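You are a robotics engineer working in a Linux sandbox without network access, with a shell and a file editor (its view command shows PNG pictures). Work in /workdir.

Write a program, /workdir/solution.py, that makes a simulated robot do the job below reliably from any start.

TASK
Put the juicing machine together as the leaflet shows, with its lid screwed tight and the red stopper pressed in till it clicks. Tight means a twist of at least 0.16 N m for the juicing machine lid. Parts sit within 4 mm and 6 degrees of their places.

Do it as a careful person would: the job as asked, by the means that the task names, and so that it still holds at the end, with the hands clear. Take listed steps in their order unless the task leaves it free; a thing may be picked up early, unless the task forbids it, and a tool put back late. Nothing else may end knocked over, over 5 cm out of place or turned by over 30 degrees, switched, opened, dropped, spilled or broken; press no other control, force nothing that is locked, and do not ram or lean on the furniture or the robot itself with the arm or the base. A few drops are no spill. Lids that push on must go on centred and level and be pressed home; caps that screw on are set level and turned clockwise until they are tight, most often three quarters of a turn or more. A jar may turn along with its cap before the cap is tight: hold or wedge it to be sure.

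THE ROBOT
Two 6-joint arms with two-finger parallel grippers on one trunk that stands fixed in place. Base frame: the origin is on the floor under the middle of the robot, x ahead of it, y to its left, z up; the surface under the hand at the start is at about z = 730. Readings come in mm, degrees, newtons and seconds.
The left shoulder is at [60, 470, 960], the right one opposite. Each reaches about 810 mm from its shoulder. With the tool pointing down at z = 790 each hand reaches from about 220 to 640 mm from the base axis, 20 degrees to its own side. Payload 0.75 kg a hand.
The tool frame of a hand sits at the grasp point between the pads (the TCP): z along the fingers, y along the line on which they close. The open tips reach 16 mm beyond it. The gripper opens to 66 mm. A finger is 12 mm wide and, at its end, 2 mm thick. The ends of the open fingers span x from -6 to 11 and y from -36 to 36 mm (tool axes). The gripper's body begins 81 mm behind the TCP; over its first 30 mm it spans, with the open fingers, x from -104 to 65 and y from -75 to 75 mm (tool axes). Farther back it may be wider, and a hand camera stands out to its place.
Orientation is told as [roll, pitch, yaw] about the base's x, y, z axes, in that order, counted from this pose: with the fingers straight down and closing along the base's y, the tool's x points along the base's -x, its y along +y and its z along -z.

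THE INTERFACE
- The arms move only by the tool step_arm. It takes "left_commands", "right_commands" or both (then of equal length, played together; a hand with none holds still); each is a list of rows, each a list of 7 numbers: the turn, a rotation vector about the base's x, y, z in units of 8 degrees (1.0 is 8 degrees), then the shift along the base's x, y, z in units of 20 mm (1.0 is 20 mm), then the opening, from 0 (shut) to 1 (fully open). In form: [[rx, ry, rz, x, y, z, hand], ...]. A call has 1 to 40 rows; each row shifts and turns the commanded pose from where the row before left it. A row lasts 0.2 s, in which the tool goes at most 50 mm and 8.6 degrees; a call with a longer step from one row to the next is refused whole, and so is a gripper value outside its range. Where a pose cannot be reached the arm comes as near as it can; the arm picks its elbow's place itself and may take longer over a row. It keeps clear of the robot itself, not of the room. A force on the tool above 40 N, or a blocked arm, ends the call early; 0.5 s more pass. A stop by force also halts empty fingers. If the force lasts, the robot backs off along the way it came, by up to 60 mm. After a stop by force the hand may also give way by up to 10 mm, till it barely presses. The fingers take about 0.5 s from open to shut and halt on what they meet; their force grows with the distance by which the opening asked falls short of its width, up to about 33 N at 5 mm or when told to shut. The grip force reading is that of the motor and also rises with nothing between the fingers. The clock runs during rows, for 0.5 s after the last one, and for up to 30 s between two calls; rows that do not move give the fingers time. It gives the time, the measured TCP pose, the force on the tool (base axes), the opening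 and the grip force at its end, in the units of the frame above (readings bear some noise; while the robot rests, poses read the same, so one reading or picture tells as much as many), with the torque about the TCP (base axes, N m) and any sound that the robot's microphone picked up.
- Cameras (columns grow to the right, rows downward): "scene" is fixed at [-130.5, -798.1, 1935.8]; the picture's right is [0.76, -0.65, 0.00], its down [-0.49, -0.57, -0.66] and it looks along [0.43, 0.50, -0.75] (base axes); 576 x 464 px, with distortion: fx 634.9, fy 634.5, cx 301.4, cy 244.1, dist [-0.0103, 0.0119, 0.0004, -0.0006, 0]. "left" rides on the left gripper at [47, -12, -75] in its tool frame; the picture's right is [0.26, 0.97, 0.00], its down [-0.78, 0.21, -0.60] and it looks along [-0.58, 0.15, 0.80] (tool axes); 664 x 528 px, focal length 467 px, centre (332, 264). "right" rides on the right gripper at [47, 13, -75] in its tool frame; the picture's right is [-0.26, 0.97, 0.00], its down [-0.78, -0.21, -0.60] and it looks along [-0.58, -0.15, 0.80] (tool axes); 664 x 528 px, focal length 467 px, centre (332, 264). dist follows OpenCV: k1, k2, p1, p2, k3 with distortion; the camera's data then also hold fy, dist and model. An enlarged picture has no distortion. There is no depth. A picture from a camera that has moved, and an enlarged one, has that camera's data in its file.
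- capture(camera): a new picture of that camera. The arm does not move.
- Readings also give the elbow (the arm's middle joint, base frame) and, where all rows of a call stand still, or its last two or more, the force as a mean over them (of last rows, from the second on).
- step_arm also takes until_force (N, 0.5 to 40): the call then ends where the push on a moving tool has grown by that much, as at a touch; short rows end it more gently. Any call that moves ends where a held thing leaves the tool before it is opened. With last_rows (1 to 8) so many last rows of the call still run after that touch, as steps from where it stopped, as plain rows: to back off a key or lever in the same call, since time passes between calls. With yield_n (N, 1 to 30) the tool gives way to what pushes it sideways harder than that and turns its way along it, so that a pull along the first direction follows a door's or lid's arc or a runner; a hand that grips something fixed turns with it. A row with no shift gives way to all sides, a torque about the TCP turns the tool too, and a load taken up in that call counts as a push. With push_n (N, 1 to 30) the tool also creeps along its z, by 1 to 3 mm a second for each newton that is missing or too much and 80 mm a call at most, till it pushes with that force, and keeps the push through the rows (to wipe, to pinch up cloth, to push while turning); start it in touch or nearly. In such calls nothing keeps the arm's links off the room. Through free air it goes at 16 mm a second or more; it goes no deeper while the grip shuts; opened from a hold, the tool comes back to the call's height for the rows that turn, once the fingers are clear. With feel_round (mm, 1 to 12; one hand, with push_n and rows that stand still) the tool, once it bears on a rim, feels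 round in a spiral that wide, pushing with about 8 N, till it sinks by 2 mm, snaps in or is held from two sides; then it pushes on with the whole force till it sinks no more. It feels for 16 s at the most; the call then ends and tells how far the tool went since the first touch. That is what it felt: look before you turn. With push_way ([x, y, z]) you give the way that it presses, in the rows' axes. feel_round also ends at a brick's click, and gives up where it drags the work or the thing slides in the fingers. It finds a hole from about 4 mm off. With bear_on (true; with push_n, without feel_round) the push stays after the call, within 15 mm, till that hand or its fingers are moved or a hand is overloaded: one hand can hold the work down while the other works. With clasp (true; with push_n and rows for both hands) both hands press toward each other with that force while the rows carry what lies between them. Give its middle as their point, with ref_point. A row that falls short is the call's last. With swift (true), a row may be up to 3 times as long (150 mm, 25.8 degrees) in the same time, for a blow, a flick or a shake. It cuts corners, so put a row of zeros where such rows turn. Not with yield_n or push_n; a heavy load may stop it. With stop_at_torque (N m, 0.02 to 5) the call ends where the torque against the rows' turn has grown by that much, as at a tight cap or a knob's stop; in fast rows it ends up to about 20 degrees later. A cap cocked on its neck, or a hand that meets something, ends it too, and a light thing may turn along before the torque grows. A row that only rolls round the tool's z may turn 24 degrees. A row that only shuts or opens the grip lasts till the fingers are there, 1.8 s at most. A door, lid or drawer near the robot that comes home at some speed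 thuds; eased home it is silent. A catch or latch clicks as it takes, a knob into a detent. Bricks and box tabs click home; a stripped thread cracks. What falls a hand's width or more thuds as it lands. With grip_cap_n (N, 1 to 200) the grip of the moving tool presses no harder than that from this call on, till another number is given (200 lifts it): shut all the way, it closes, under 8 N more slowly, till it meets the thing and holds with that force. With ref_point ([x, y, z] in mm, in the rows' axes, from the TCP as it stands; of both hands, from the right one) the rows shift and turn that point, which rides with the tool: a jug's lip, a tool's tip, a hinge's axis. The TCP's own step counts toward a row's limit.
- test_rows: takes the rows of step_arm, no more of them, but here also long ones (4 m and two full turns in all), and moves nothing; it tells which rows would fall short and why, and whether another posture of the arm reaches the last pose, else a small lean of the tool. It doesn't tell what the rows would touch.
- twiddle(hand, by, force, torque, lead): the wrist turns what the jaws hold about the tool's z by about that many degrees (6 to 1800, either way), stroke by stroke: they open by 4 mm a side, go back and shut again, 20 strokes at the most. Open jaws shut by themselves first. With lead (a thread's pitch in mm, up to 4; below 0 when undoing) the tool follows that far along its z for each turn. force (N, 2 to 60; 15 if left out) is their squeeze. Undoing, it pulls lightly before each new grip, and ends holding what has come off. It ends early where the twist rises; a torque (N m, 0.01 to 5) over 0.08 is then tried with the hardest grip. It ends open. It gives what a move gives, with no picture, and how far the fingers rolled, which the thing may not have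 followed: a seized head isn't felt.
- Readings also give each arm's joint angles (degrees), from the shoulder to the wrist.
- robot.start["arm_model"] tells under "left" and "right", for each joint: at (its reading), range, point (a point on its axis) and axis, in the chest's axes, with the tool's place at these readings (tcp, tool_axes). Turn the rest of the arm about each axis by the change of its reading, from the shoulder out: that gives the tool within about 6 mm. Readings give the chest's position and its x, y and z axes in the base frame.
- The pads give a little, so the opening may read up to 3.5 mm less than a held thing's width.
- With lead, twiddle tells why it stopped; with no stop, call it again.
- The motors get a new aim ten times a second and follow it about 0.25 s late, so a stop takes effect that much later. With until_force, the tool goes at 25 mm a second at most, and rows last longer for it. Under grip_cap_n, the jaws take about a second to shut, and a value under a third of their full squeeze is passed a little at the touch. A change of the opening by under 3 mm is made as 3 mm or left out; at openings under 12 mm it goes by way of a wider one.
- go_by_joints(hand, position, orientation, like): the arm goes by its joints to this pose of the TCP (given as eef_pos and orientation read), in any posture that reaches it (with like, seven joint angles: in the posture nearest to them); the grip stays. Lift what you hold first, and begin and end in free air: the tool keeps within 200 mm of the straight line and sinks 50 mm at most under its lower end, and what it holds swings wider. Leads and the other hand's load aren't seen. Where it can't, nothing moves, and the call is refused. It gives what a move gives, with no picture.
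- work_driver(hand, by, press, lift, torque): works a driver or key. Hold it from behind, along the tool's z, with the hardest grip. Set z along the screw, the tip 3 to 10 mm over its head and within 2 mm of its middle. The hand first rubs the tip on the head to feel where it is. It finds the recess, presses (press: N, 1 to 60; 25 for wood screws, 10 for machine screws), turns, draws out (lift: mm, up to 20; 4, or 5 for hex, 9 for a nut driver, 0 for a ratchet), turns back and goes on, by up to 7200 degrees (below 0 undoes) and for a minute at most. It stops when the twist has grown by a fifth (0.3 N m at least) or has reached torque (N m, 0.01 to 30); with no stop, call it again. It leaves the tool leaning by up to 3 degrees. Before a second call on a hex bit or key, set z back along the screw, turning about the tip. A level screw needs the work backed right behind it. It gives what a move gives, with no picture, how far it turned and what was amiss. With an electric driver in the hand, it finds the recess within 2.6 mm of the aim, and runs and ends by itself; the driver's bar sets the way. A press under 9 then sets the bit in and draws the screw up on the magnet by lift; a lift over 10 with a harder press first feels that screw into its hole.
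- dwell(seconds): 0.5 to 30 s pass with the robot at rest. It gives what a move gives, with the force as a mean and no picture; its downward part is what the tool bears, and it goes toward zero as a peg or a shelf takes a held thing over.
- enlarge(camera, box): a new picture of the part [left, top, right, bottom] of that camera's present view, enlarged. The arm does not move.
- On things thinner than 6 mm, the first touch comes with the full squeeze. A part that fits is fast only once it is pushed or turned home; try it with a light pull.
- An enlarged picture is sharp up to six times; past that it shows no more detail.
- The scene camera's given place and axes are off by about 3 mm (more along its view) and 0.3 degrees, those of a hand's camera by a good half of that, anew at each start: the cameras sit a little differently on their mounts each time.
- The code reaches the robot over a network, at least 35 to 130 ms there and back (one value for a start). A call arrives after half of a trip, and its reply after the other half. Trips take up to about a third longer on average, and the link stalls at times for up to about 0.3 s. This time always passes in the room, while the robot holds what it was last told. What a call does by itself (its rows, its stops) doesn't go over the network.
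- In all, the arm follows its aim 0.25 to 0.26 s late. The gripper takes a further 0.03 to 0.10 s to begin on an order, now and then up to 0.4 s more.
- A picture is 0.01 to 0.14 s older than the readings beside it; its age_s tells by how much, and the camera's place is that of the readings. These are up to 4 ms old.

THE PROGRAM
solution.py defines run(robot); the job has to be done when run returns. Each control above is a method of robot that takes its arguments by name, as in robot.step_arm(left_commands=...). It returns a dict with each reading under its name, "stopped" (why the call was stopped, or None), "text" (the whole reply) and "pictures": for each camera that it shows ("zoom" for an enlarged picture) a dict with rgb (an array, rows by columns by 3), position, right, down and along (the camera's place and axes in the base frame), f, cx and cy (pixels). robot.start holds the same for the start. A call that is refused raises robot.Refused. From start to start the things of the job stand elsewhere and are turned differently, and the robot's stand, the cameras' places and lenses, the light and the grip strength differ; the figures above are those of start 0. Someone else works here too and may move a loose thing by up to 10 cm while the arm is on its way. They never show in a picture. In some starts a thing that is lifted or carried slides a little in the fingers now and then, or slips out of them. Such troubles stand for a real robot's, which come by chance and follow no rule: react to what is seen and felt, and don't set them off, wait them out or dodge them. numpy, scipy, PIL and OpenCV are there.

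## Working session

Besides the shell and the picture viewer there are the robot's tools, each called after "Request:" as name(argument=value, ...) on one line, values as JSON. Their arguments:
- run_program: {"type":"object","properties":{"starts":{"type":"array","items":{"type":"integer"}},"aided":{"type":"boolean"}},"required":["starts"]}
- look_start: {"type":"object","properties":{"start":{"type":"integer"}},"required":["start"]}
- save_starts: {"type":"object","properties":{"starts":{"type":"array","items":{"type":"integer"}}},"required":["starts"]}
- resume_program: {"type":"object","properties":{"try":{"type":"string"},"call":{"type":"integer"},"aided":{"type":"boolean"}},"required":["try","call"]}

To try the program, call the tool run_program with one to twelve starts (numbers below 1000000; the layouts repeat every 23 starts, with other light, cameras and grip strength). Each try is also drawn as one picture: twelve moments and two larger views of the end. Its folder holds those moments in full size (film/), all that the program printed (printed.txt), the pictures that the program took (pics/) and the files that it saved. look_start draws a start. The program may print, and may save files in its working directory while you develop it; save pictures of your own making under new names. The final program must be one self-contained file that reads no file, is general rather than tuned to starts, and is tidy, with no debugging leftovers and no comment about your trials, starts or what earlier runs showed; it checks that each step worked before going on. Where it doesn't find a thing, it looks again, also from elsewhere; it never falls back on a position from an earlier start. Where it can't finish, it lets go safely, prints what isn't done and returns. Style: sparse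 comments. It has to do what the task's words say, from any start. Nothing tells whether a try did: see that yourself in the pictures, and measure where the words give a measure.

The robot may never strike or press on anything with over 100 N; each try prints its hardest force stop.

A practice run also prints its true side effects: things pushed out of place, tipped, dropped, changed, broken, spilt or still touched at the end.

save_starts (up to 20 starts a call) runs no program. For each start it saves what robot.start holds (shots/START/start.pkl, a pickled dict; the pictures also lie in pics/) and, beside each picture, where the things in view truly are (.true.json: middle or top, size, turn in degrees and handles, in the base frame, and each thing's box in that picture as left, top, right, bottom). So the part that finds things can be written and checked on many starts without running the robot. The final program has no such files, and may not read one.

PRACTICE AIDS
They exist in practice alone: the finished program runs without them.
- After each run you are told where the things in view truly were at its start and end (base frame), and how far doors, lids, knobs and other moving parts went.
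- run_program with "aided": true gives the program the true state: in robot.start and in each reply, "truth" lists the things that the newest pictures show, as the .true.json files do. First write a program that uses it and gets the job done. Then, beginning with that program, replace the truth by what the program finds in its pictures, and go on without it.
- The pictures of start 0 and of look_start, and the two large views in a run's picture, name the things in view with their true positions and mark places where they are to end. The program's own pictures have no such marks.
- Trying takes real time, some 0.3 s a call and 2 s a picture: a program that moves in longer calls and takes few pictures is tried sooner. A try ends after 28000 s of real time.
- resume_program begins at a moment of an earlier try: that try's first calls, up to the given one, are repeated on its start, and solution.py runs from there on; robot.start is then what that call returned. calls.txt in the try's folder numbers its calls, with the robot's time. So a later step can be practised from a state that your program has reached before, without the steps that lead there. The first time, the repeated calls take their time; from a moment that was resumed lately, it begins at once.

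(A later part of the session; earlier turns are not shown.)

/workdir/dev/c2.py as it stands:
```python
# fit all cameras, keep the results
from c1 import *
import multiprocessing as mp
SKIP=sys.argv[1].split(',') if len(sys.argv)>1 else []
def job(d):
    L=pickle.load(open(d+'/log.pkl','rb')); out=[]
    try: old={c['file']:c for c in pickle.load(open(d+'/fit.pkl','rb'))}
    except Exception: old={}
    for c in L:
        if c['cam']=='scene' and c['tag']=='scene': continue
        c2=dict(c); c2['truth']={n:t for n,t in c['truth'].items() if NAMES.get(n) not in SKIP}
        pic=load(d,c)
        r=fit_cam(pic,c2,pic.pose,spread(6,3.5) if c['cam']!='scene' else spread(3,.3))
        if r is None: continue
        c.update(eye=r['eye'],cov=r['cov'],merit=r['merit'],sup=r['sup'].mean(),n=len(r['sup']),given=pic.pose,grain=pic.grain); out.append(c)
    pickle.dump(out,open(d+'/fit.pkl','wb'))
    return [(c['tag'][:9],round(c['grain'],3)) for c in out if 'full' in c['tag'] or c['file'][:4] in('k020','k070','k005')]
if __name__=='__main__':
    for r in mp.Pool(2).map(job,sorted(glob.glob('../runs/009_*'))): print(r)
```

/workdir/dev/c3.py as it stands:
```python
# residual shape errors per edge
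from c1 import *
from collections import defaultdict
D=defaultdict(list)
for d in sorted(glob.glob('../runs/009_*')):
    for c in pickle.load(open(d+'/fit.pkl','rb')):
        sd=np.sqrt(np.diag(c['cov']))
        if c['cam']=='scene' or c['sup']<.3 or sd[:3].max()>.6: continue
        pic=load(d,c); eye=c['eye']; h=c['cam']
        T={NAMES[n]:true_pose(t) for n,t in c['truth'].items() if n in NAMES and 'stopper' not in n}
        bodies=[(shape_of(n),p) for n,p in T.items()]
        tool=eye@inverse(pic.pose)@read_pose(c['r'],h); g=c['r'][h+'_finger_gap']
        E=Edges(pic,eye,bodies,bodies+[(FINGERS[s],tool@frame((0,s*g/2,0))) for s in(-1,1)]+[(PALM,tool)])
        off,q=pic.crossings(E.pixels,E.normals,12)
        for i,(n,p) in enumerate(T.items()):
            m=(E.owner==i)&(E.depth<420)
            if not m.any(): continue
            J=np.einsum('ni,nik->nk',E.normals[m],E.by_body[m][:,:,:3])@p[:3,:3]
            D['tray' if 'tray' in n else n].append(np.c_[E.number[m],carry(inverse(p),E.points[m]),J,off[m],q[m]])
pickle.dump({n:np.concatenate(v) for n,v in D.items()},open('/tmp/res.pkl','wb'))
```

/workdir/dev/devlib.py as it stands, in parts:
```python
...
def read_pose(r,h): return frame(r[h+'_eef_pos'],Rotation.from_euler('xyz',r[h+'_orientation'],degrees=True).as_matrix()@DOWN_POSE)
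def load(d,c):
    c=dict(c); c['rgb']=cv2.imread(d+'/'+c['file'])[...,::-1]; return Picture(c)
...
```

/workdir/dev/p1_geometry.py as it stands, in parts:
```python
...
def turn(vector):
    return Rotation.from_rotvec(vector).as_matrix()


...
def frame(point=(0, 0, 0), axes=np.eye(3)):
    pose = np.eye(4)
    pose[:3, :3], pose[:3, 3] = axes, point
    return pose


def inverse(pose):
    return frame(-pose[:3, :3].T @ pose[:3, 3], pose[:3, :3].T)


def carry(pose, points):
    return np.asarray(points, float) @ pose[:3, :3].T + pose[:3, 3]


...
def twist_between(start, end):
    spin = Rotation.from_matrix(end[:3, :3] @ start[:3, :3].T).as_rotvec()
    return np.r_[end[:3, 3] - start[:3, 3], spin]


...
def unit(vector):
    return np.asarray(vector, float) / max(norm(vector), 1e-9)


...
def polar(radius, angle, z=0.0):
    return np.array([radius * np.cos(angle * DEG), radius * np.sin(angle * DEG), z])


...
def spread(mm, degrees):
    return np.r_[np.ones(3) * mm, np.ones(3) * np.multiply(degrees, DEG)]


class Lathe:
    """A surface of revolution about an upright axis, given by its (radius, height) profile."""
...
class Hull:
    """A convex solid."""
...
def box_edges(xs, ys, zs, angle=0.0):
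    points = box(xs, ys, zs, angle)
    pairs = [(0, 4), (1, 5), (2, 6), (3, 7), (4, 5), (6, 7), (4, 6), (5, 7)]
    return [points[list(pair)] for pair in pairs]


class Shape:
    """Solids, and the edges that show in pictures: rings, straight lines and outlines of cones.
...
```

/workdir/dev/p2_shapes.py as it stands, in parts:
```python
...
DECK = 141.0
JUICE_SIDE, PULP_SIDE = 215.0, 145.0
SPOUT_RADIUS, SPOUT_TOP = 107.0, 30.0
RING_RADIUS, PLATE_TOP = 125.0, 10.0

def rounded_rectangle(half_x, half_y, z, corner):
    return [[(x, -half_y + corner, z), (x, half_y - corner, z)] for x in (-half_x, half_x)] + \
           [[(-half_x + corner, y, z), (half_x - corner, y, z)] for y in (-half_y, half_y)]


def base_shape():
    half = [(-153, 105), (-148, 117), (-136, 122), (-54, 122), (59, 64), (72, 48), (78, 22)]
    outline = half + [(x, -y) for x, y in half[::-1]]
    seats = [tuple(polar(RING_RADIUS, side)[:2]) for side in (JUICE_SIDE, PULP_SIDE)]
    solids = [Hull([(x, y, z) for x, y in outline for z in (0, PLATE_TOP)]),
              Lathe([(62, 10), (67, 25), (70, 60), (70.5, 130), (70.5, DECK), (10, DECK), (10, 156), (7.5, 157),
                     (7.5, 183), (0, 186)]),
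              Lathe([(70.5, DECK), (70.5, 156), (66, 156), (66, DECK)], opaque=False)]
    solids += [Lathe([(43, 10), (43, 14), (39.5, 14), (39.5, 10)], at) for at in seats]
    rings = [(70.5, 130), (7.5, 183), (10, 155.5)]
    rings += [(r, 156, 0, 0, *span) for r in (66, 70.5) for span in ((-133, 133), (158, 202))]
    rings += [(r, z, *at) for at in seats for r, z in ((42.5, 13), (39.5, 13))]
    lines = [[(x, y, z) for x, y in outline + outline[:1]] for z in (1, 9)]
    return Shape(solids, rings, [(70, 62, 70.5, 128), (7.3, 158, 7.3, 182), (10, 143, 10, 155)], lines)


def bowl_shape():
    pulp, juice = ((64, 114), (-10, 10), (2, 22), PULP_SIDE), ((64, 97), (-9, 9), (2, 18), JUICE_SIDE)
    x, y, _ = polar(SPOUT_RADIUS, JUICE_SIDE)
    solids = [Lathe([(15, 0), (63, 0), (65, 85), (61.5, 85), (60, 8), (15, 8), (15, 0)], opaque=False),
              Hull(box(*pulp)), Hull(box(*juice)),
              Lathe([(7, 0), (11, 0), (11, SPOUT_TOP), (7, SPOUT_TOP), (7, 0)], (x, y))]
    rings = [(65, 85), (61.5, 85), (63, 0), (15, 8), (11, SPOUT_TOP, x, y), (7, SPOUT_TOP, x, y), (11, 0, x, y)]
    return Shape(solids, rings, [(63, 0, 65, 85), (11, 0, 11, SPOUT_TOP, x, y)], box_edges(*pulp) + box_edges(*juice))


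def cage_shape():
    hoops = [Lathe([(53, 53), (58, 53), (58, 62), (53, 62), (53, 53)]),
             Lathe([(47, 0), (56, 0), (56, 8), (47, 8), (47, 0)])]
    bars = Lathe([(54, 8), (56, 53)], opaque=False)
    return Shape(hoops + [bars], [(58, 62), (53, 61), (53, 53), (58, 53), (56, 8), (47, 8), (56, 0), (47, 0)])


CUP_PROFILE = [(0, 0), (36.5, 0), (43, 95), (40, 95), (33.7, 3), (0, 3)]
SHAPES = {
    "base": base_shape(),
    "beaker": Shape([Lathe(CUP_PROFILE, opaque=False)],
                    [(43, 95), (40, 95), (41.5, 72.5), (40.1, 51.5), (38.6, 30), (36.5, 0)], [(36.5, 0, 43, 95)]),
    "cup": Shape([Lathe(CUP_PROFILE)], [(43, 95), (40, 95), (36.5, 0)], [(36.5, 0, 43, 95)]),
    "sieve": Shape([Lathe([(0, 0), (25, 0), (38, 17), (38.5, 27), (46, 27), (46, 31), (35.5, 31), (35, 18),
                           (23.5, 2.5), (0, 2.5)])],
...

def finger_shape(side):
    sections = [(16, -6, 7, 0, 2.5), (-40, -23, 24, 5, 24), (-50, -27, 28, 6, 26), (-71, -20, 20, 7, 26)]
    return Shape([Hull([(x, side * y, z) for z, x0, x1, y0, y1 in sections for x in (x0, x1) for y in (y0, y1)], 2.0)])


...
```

View /tmp/a.png

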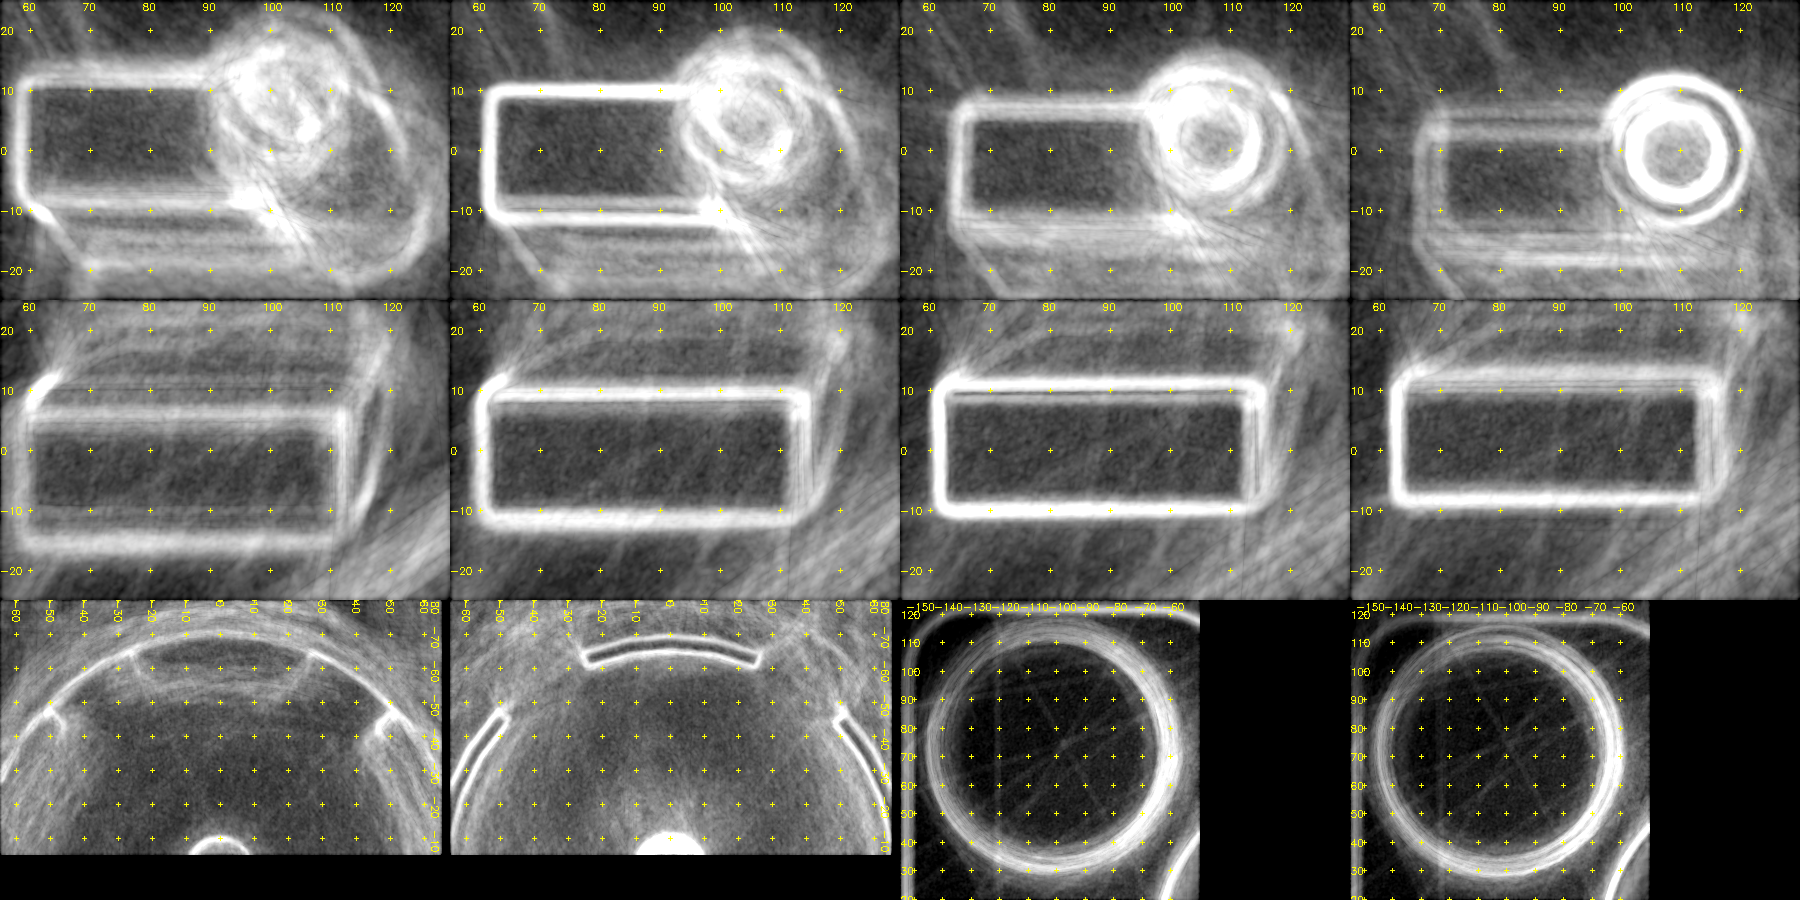

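```bash
cd /workdir/dev; python3 - <<'E'
s=open('p2_shapes.py').read()
a=s.index('def base_shape'); b=s.index('def finger_shape')
s=s[:a]+'''def base_shape():
    half = [(-153, 105), (-148, 117), (-136, 122), (-54, 122), (59, 64), (72, 48), (78, 22)]
    outline = half + [(x, -y) for x, y in half[::-1]]
    seats = [tuple(polar(RING_RADIUS, side)[:2]) for side in (JUICE_SIDE, PULP_SIDE)]
    solids = [Hull([(x, y, z) for x, y in outline for z in (0, PLATE_TOP)]),
              Lathe([(66, 10), (69.5, 22), (71, 35), (71, 100), (69.7, 129), (69.7, DECK), (10, DECK), (10, 156),
                     (7.5, 157), (7.5, 183), (0, 186)]),
              Lathe([(69.7, DECK), (69.7, 156), (64.7, 156), (64.7, DECK)])]
    solids += [Lathe([(42.5, 10), (42.5, 14), (39, 14), (39, 10)], at) for at in seats]
    rings = [(69.8, 129), (7.7, 183.2), (10, 155.7)]
    rings += [(r, 156.1, 0, 0, *span) for r in (64.7, 69.7) for span in ((-132, 132), (158, 202))]
    rings += [(r, z, *at) for at in seats for r, z in ((42.4, 13.5), (39.3, 13.5))]
    lines = [[(x, y, z) for x, y in outline + outline[:1]] for z in (1, 9)]
    return Shape(solids, rings, [(70.7, 40, 70.5, 120), (7.5, 158, 7.5, 182), (9.8, 143, 9.8, 155)], lines)


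def bowl_shape():
    pulp, juice = ((62, 115), (-10.5, 10.5), (2, 21.5), PULP_SIDE), ((62, 99), (-10.5, 10.5), (2, 16.5), JUICE_SIDE)
    x, y, _ = polar(SPOUT_RADIUS, JUICE_SIDE)
    solids = [Lathe([(15.5, 0), (62.5, 0), (64.5, 85), (61.5, 85), (59, 5), (15.5, 5), (15.5, 0)], opaque=False),
              Hull(box(*pulp)), Hull(box(*juice)),
              Lathe([(7, 0), (11.5, 0), (11.5, SPOUT_TOP), (7, SPOUT_TOP), (7, 0)], (x, y))]
    rings = [(64.5, 84.7), (61.5, 85), (62.5, 0.8), (58.5, 5), (15.5, 4),
             (11.5, 23.7, x, y), (7, 23, x, y), (11.5, 0, x, y)]
    return Shape(solids, rings, [(62.5, 0, 64.5, 85), (11.5, 0, 11.5, 23, x, y)], box_edges(*pulp) + box_edges(*juice))


def cage_shape():
    hoops = [Lathe([(53, 52.5), (57.7, 52.5), (57.7, 62), (53, 61), (53, 52.5)]),
             Lathe([(47, 0), (55.7, 1), (55.7, 8), (47, 8), (47, 0)])]
    bars = Lathe([(54, 8), (56, 53)], opaque=False)
    rings = [(57.8, 62), (53, 60.8), (53.2, 52.5), (57.5, 52.3), (55.8, 8), (47, 8), (55.5, 1.6), (47.2, 0.3)]
    return Shape(hoops + [bars], rings)


CUP_PROFILE = [(0, 0), (36.5, 0), (43, 95), (40, 95), (33.7, 4), (0, 4)]
SHAPES = {
    "base": base_shape(),
    "beaker": Shape([Lathe(CUP_PROFILE, opaque=False)],
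                    [(43, 95), (40, 95), (41.8, 72.7), (40.5, 52.5), (39, 30), (36.4, 0), (33.9, 4.5)],
                    [(36.5, 0, 43, 95)]),
    "cup": Shape([Lathe(CUP_PROFILE)], [(42.9, 95), (40, 95), (36.5, 0.5)], [(36.3, 0, 42.8, 95)]),
    "sieve": Shape([Lathe([(0, 0), (25, 0), (38, 17), (38.5, 26.5), (46, 26.5), (46, 31), (35.5, 31), (34, 18),
                           (23.5, 2.5), (0, 2.5)])],
                   [(46, 31), (35.5, 31.1), (45.8, 26.6), (34, 18), (38, 17), (25, 0)], [(25, 0, 37, 16)]),
    "bowl": bowl_shape(),
    "seal": Shape([Lathe([(10.5, 1.5), (15, 0), (15, 5), (18.6, 5), (19, 19), (10.5, 19), (10.5, 1.5)])],
                  [(19, 19), (10.5, 19.1), (18.6, 5), (10.7, 1.7)], [(18.8, 5, 19, 19)]),
    "cage": cage_shape(),
    "strainer": Shape([Lathe([(30, 0), (39, 1), (39, 8), (50.5, 67.5), (59, 67.5), (59.3, 74), (48.8, 74),
                              (47.5, 65.5), (37, 8), (30, 8), (30, 0)])],
                      [(59.3, 74), (48.8, 74), (58.8, 67.5), (47.5, 65.5), (38.7, 7.5), (39.2, 1.4)],
                      [(39.4, 8, 50.4, 67)]),
    "auger": Shape([Lathe([(0, 0), (26.4, 0), (33, 30), (34, 49.6), (20, 57.4), (10.8, 57.4), (10.7, 78), (0, 80)])],
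                   [(10.7, 78), (10.9, 57.4), (34, 49.6), (26.4, 0)], [(10.7, 58, 10.7, 78)]),
    "lid": Shape([Lathe([(66, 0), (70.3, 0), (70.3, 15), (60, 14.8), (66, 0)]),
                  Lathe([(60, 14.8), (27, 15.5), (27, 81), (24, 81), (24, 12)], opaque=False)],
                 [(70.2, 15), (60, 14.8), (69.8, -0.5), (26.8, 79.8), (24, 80), (27, 15.5)], [(27, 15, 27, 80)]),
    "hopper": Shape([Lathe([(27.8, 1), (31.3, 0), (31, 17), (54.6, 43), (53, 44), (28, 18), (23, 17.5), (23, 14),
                            (28, 14), (27.8, 1)])],
                    [(54.6, 43.3), (22.8, 17.5), (31.4, 0.2), (27.8, 1)], [(31.3, 0, 31, 16), (30.6, 17, 54.5, 43)]),
    "pusher": Shape([Lathe([(0, 0), (21.3, 1), (21.3, 52), (27.6, 52), (28, 55.8), (14, 56.8), (16.8, 84.3),
                            (13, 89.7), (0, 90)])],
                    [(28, 55.8), (27.6, 52), (16.8, 84.3), (13, 89.7), (14, 56.8), (21.8, 1.8)],
                    [(21.3, 2, 21.3, 52), (14, 57, 16.9, 84)]),
    "stopper": Shape([Lathe([(0, 0), (7, 0), (7, 14), (11, 14), (11, 30), (9, 32), (0, 32)])],
                     [(7, 0.5), (11, 14), (10.5, 31)], [(7, 1, 7, 14), (11, 14, 11, 30)]),
    "tray": Shape([Hull(box((-175, 175), (-160, 160), (0, 5)))],
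                  lines=rounded_rectangle(175, 160, 9, 20) + rounded_rectangle(172, 157, 9, 20)),
}


'''+s[b:]
s=s.replace('107.0, 30.0','109.5, 24.0').replace('125.0, 10.0','125.5, 10.0')
open('p2_shapes.py','w').write(s)
E
python3 c2.py >/dev/null; python3 c3.py; python3 c4.py base bowl tray | grep -v cone
cat > c7.py <<'E'
from devlib import *
from scipy.optimize import least_squares
class Kin:
    def __init__(s,m):
        k=[0,1,3,4,5,6]; s.at=np.array(m['at'])[k]; s.pt=np.array(m['point'])[k]+(0,0,960); s.ax=np.array([unit(a) for a in np.array(m['axis'])[k]])
        s.tool=frame(np.array(m['tcp'])+(0,0,960),Rotation.from_matrix(np.array(m['tool_axes']).T).as_matrix())
    def fk(s,q):
        T=np.eye(4); P=[];A=[]
        for j in range(6):
            P.append(carry(T,s.pt[j])); A.append(T[:3,:3]@s.ax[j])
            R=turn(s.ax[j]*(q[j]-s.at[j])*DEG); T=T@frame(s.pt[j]-R@s.pt[j],R)
        return T@s.tool,np.array(P),np.array(A)
def data():
    for d in sorted(glob.glob('../runs/009_*')):
        st=pickle.load(open('../shots/%s/start.pkl'%d.split('start')[1],'rb'))
        for h in ('left','right'):
            K=Kin(st['arm_model'][h]); C=[]
            for c in pickle.load(open(d+'/fit.pkl','rb')):
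                if c['cam']!=h or 'full' in c['tag'] or c['sup']<.33 or np.sqrt(np.diag(c['cov']))[:3].max()>.5: continue
                c['q']=np.array(c['r'][h+'_joint angles'])[[0,1,3,4,5,6]]; c['read']=read_pose(c['r'],h); C.append(c)
            yield d,h,K,C
if __name__=='__main__':
  for d,h,K,C in data():
    fe=np.array([twist_between(K.fk(c['q'])[0],c['read']) for c in C]); 
    mount=[inverse(c['read'])@c['given'] for c in C]
    print(d,h,len(C),'fk-read',fe[:,:3].std(0),abs(fe[:,:3]).max().round(2),abs(fe[:,3:]).max()/DEG, 'mount sd',np.std([m[:3,3] for m in mount],0))
    # error expressed as joint angles
    Q=[]
    for c in C:
        T,P,A=K.fk(c['q']); e=twist_between(c['given'],c['eye'])
        J=np.r_[np.cross(A,c['given'][:3,3]-P).T,A.T]
        Q.append(np.linalg.solve(J,e)/DEG)
    Q=np.array(Q); print('   joint err mean',np.median(Q,0),'sd',Q.std(0))
    def res(x):
        out=[]
        for c in C:
            T0=K.fk(c['q'])[0]; T1=K.fk(c['q']+x[:6])[0]
            eye=T1@inverse(T0)@c['given']; eye=eye@frame(x[6:9],turn(x[9:12]*DEG))
            out.append(twist_between(eye,c['eye'])/spread(1,.3))
        return np.r_[np.ravel(out),x[6:9]/2,x[9:12]/.2]
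    r=least_squares(res,np.zeros(12),loss='soft_l1'); e=r.fun[:-6].reshape(-1,6)*spread(1,.3)
    print('   offsets',r.x,'res',e[:,:3].std(0),e[:,3:].std(0)/DEG)
E
python3 c7.py
```

```text
base shift xy 0.25 0.00 (0.44 from 0.43)
   ring [ 69.8 129. ] -> 69.55 128.50  (0.71 from 0.69) 4292 
   ring [  7.7 183.2] -> 7.70 183.20  (0.41 from 0.41) 834 
   ring [ 10.  155.7] -> 10.00 155.70  (0.55 from 0.55) 759 
   ring [ 64.7 156.1] -> 62.70 153.35  (0.55 from 0.35) 4109 
   ring [ 64.7 156.1] -> 64.70 156.10  (0.45 from 0.45) 897 
   ring [ 69.7 156.1] -> 69.45 156.10  (0.60 from 0.60) 4334 
   ring [ 69.7 156.1] -> 68.95 155.85  (0.42 from 0.34) 981 
   ring [42.4 13.5] -> 41.90 14.75  (0.49 from 0.43) 3916 xy 0.00 1.25
   ring [39.3 13.5] -> 41.80 14.75  (0.50 from 0.42) 3655 xy -0.75 0.75
   ring [42.4 13.5] -> 42.40 14.75  (0.51 from 0.43) 3478 xy -2.25 -1.75
   ring [39.3 13.5] -> 42.30 14.75  (0.51 from 0.44) 3236 xy -0.50 0.50
   line [-136.  122.    1.  -54.  122.    1.] by [ 0.  -0.5  2.5] (0.55 from 0.21)
   line [-54. 122.   1.  59.  64.   1.] by [-0.8  -1.56  3.25] (0.49 from 0.35)
   line [  59.  -64.    1.  -54. -122.    1.] by [-0.57  1.11  3.75] (0.29 from 0.17)
   line [ -54. -122.    1. -136. -122.    1.] by [0.   0.75 3.5 ] (0.40 from 0.15)
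   line [-153. -105.    1. -153.  105.    1.] by [0.   0.   2.75] (0.50 from 0.35)
   line [-136.  122.    9.  -54.  122.    9.] by [ 0.   -0.25  0.75] (0.65 from 0.57)
   line [-54. 122.   9.  59.  64.   9.] by [-0.8  -1.56  1.  ] (0.55 from 0.27)
   line [59. 64.  9. 72. 48.  9.] by [-0.39 -0.32 -0.5 ] (0.41 from 0.37)
   line [72. 48.  9. 78. 22.  9.] by [0.   0.   1.75] (0.47 from 0.41)
   line [ 78. -22.   9.  72. -48.   9.] by [-0.49  0.11  2.  ] (0.52 from 0.44)
   line [ 72. -48.   9.  59. -64.   9.] by [-0.58  0.47 -0.5 ] (0.39 from 0.32)
   line [  59.  -64.    9.  -54. -122.    9.] by [-0.23  0.44 -1.  ] (0.37 from 0.29)
   line [ -54. -122.    9. -136. -122.    9.] by [0.   0.75 1.25] (0.51 from 0.32)
   line [-153. -105.    9. -153.  105.    9.] by [-0.25  0.    0.5 ] (0.55 from 0.54)
bowl shift xy 0.00 0.00 (0.31 from 0.31)
   ring [64.5 84.7] -> 64.75 84.70  (0.41 from 0.40) 5806 
   ring [61.5 85. ] -> 64.75 84.50  (0.41 from 0.21) 5583 
   ring [62.5  0.8] -> 62.25 0.80  (0.27 from 0.25) 5515 
   ring [58.5  5. ] -> 62.25 1.00  (0.26 from 0.19) 5463 
   ring [15.5  4. ] -> 15.50 2.25  (0.16 from 0.12) 1632 
   ring [11.5 23.7] -> 7.50 23.70  (0.53 from 0.44) 1556 xy 0.25 0.00
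   ring [ 7 23] -> 7.00 23.75  (0.61 from 0.55) 1191 xy 0.25 0.25
   ring [11.5  0. ] -> 11.50 -1.00  (0.64 from 0.53) 658 xy -0.75 0.50
   line [-45.  44.  22. -88.  75.  22.] by [-0.29 -0.41  0.5 ] (0.78 from 0.69)
   line [ -57.   27.    2. -100.   57.    2.] by [-0.14 -0.2  -1.  ] (0.73 from 0.45)
   line [ -57.   27.   22. -100.   57.   22.] by [ 0.57  0.82 -1.5 ] (0.60 from 0.57)
   line [-88.  75.   2. -88.  75.  22.] by [-1. -1.  0.] (0.61 from 0.36)
   line [-100.   57.    2. -100.   57.   22.] by [0.5 1.5 0. ] (0.31 from 0.26)
   line [ -88.   75.    2. -100.   57.    2.] by [-0.2   0.14 -0.5 ] (0.66 from 0.55)
   line [ -88.   75.   22. -100.   57.   22.] by [-0.41  0.29  0.5 ] (0.43 from 0.42)
   line [-57. -27.   2. -87. -48.   2.] by [-0.29  0.41 -0.5 ] (0.64 from 0.42)
   line [-57. -27.  17. -87. -48.  17.] by [-0.43  0.61 -0.75] (0.51 from 0.24)
   line [-45. -44.  17. -75. -65.  17.] by [-0.43  0.61 -0.25] (0.68 from 0.35)
   line [-87. -48.   2. -75. -65.   2.] by [-0.61 -0.43 -1.5 ] (0.24 from 0.07)
   line [-87. -48.  17. -75. -65.  17.] by [-0.41 -0.29 -1.  ] (0.29 from 0.19)
tray shift xy 0.00 0.00 (0.61 from 0.61)
   line [-175. -140.    9. -175.  140.    9.] by [ 0.    0.   -0.25] (0.73 from 0.73)
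   line [ 175. -140.    9.  175.  140.    9.] by [ 0.25  0.   -0.25] (0.45 from 0.45)
   line [-155. -160.    9.  155. -160.    9.] by [0. 0. 0.] (0.76 from 0.76)
   line [-155.  160.    9.  155.  160.    9.] by [0.   0.   0.25] (0.65 from 0.65)
   line [-172. -137.    9. -172.  137.    9.] by [-3.   -0.   -0.25] (0.73 from 0.70)
   line [ 172. -137.    9.  172.  137.    9.] by [ 3.5  0.  -0.5] (0.44 from 0.18)
   line [-152. -157.    9.  152. -157.    9.] by [ 0.   -3.   -0.25] (0.77 from 0.62)
   line [-152.  157.    9.  152.  157.    9.] by [-0.  3.  0.] (0.65 from 0.64)
../runs/009_start11 left 40 fk-read [0.17 0.26 0.28] 0.81 0.11237552598266903 mount sd [0.46 0.3  0.21]
   joint err mean [ 1.32 -0.2  -0.32 -3.14  0.7  -0.38] sd [0.28 0.33 0.4  1.06 0.4  1.16]
   offsets [ 1.09  0.31 -0.28 -2.89  0.24 -0.74 -1.35  1.34 -2.81  0.07  0.15  0.13] res [0.74 1.05 0.85] [0.15 0.12 0.1 ]
../runs/009_start11 right 41 fk-read [0.25 0.28 0.27] 0.77 0.1277986090285899 mount sd [0.31 0.26 0.21]
   joint err mean [-1.25  0.34 -0.51  2.13  1.29 -1.39] sd [0.2  0.35 0.63 0.28 0.46 0.37]
   offsets [-0.93  0.21 -0.39  1.95  1.26 -0.92 -1.99  0.51  0.5  -0.01  0.13  0.11] res [0.94 0.86 0.58] [0.08 0.16 0.11]
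../runs/009_start15 left 40 fk-read [0.22 0.25 0.22] 0.73 0.12251830919849716 mount sd [0.34 0.3  0.19]
   joint err mean [-0.31  0.79 -1.12  0.23  2.3  -3.41] sd [0.23 0.34 0.63 0.36 0.53 0.51]
   offsets [-0.24  0.74 -1.16  0.05  2.26 -3.26  0.24 -0.45 -0.84  0.15 -0.11 -0.09] res [1.24 1.22 1.3 ] [0.14 0.19 0.12]
../runs/009_start15 right 42 fk-read [0.27 0.22 0.27] 0.61 0.12456495044210947 mount sd [0.19 0.32 0.22]
   joint err mean [ 0.76  0.33 -0.04 -1.55 -0.76 -0.49] sd [0.26 0.26 0.35 0.24 0.26 0.36]
   offsets [ 0.61 -0.02  0.16 -1.44 -0.56 -0.65  1.16 -0.34  2.18  0.05 -0.05 -0.05] res [0.65 0.59 0.8 ] [0.11 0.1  0.09]
../runs/009_start18 left 34 fk-read [0.23 0.22 0.31] 0.6 0.138014285884518 mount sd [0.27 0.36 0.17]
   joint err mean [-0.79  1.8  -1.4   1.55  1.66 -3.66] sd [0.71 0.48 0.56 0.63 0.65 0.9 ]
   offsets [-0.76  0.75 -1.25  1.41  2.29 -3.37 -0.6  -0.22  5.47  0.24 -0.02 -0.01] res [1.18 1.61 1.22] [0.18 0.17 0.14]
../runs/009_start18 right 35 fk-read [0.23 0.27 0.27] 0.7 0.15977590850982767 mount sd [0.25 0.22 0.2 ]
   joint err mean [ 1.46  0.06  0.24 -3.46 -1.86 -4.84] sd [0.34 0.41 0.58 0.56 0.51 0.68]
   offsets [ 1.51 -0.27  0.8  -3.3  -1.87 -4.9  -1.24  0.43  2.47 -0.03 -0.16 -0.09] res [0.86 1.41 1.84] [0.23 0.23 0.12]
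../runs/009_start7 left 42 fk-read [0.21 0.27 0.26] 0.66 0.13048300912802024 mount sd [0.54 0.37 0.22]
   joint err mean [ 1.5  -0.6   0.36 -3.46 -0.7   5.64] sd [0.43 0.32 0.54 0.46 0.52 0.76]
   offsets [ 1.43 -0.02  0.1  -3.39 -0.86  5.64 -0.27 -0.44 -3.18 -0.    0.07  0.05] res [0.77 1.47 0.72] [0.17 0.19 0.14]
../runs/009_start7 right 42 fk-read [0.26 0.24 0.27] 0.58 0.13326767027549358 mount sd [0.27 0.29 0.24]
   joint err mean [ 0.21  0.87 -0.57 -0.88  0.36 -1.98] sd [0.4  0.24 0.41 0.36 0.33 0.47]
   offsets [ 0.26  0.19 -0.2  -0.96  0.8  -1.84 -0.76 -0.35  4.19 -0.1  -0.02 -0.01] res [1.04 1.02 0.8 ] [0.16 0.21 0.13]
```

```bash
cd /workdir; ls; ls dev; wc -l dev/*.py
```

```text
dev
mont.py
pics
runs
shots
solution.py
start0
__pycache__
c1.py
c2.py
c3.py
c4.py
c5.py
c6.py
c7.py
devlib.py
p1_geometry.py
p2_shapes.py
p3_vision.py
t1.py
t2.py
t3.py
t4.py
x0.py
   33 dev/c1.py
   19 dev/c2.py
   20 dev/c3.py
   28 dev/c4.py
   44 dev/c5.py
   36 dev/c6.py
   42 dev/c7.py
   28 dev/devlib.py
  228 dev/p1_geometry.py
   94 dev/p2_shapes.py
  170 dev/p3_vision.py
   11 dev/t1.py
   45 dev/t2.py
   29 dev/t3.py
   21 dev/t4.py
   60 dev/x0.py
  908 total
```

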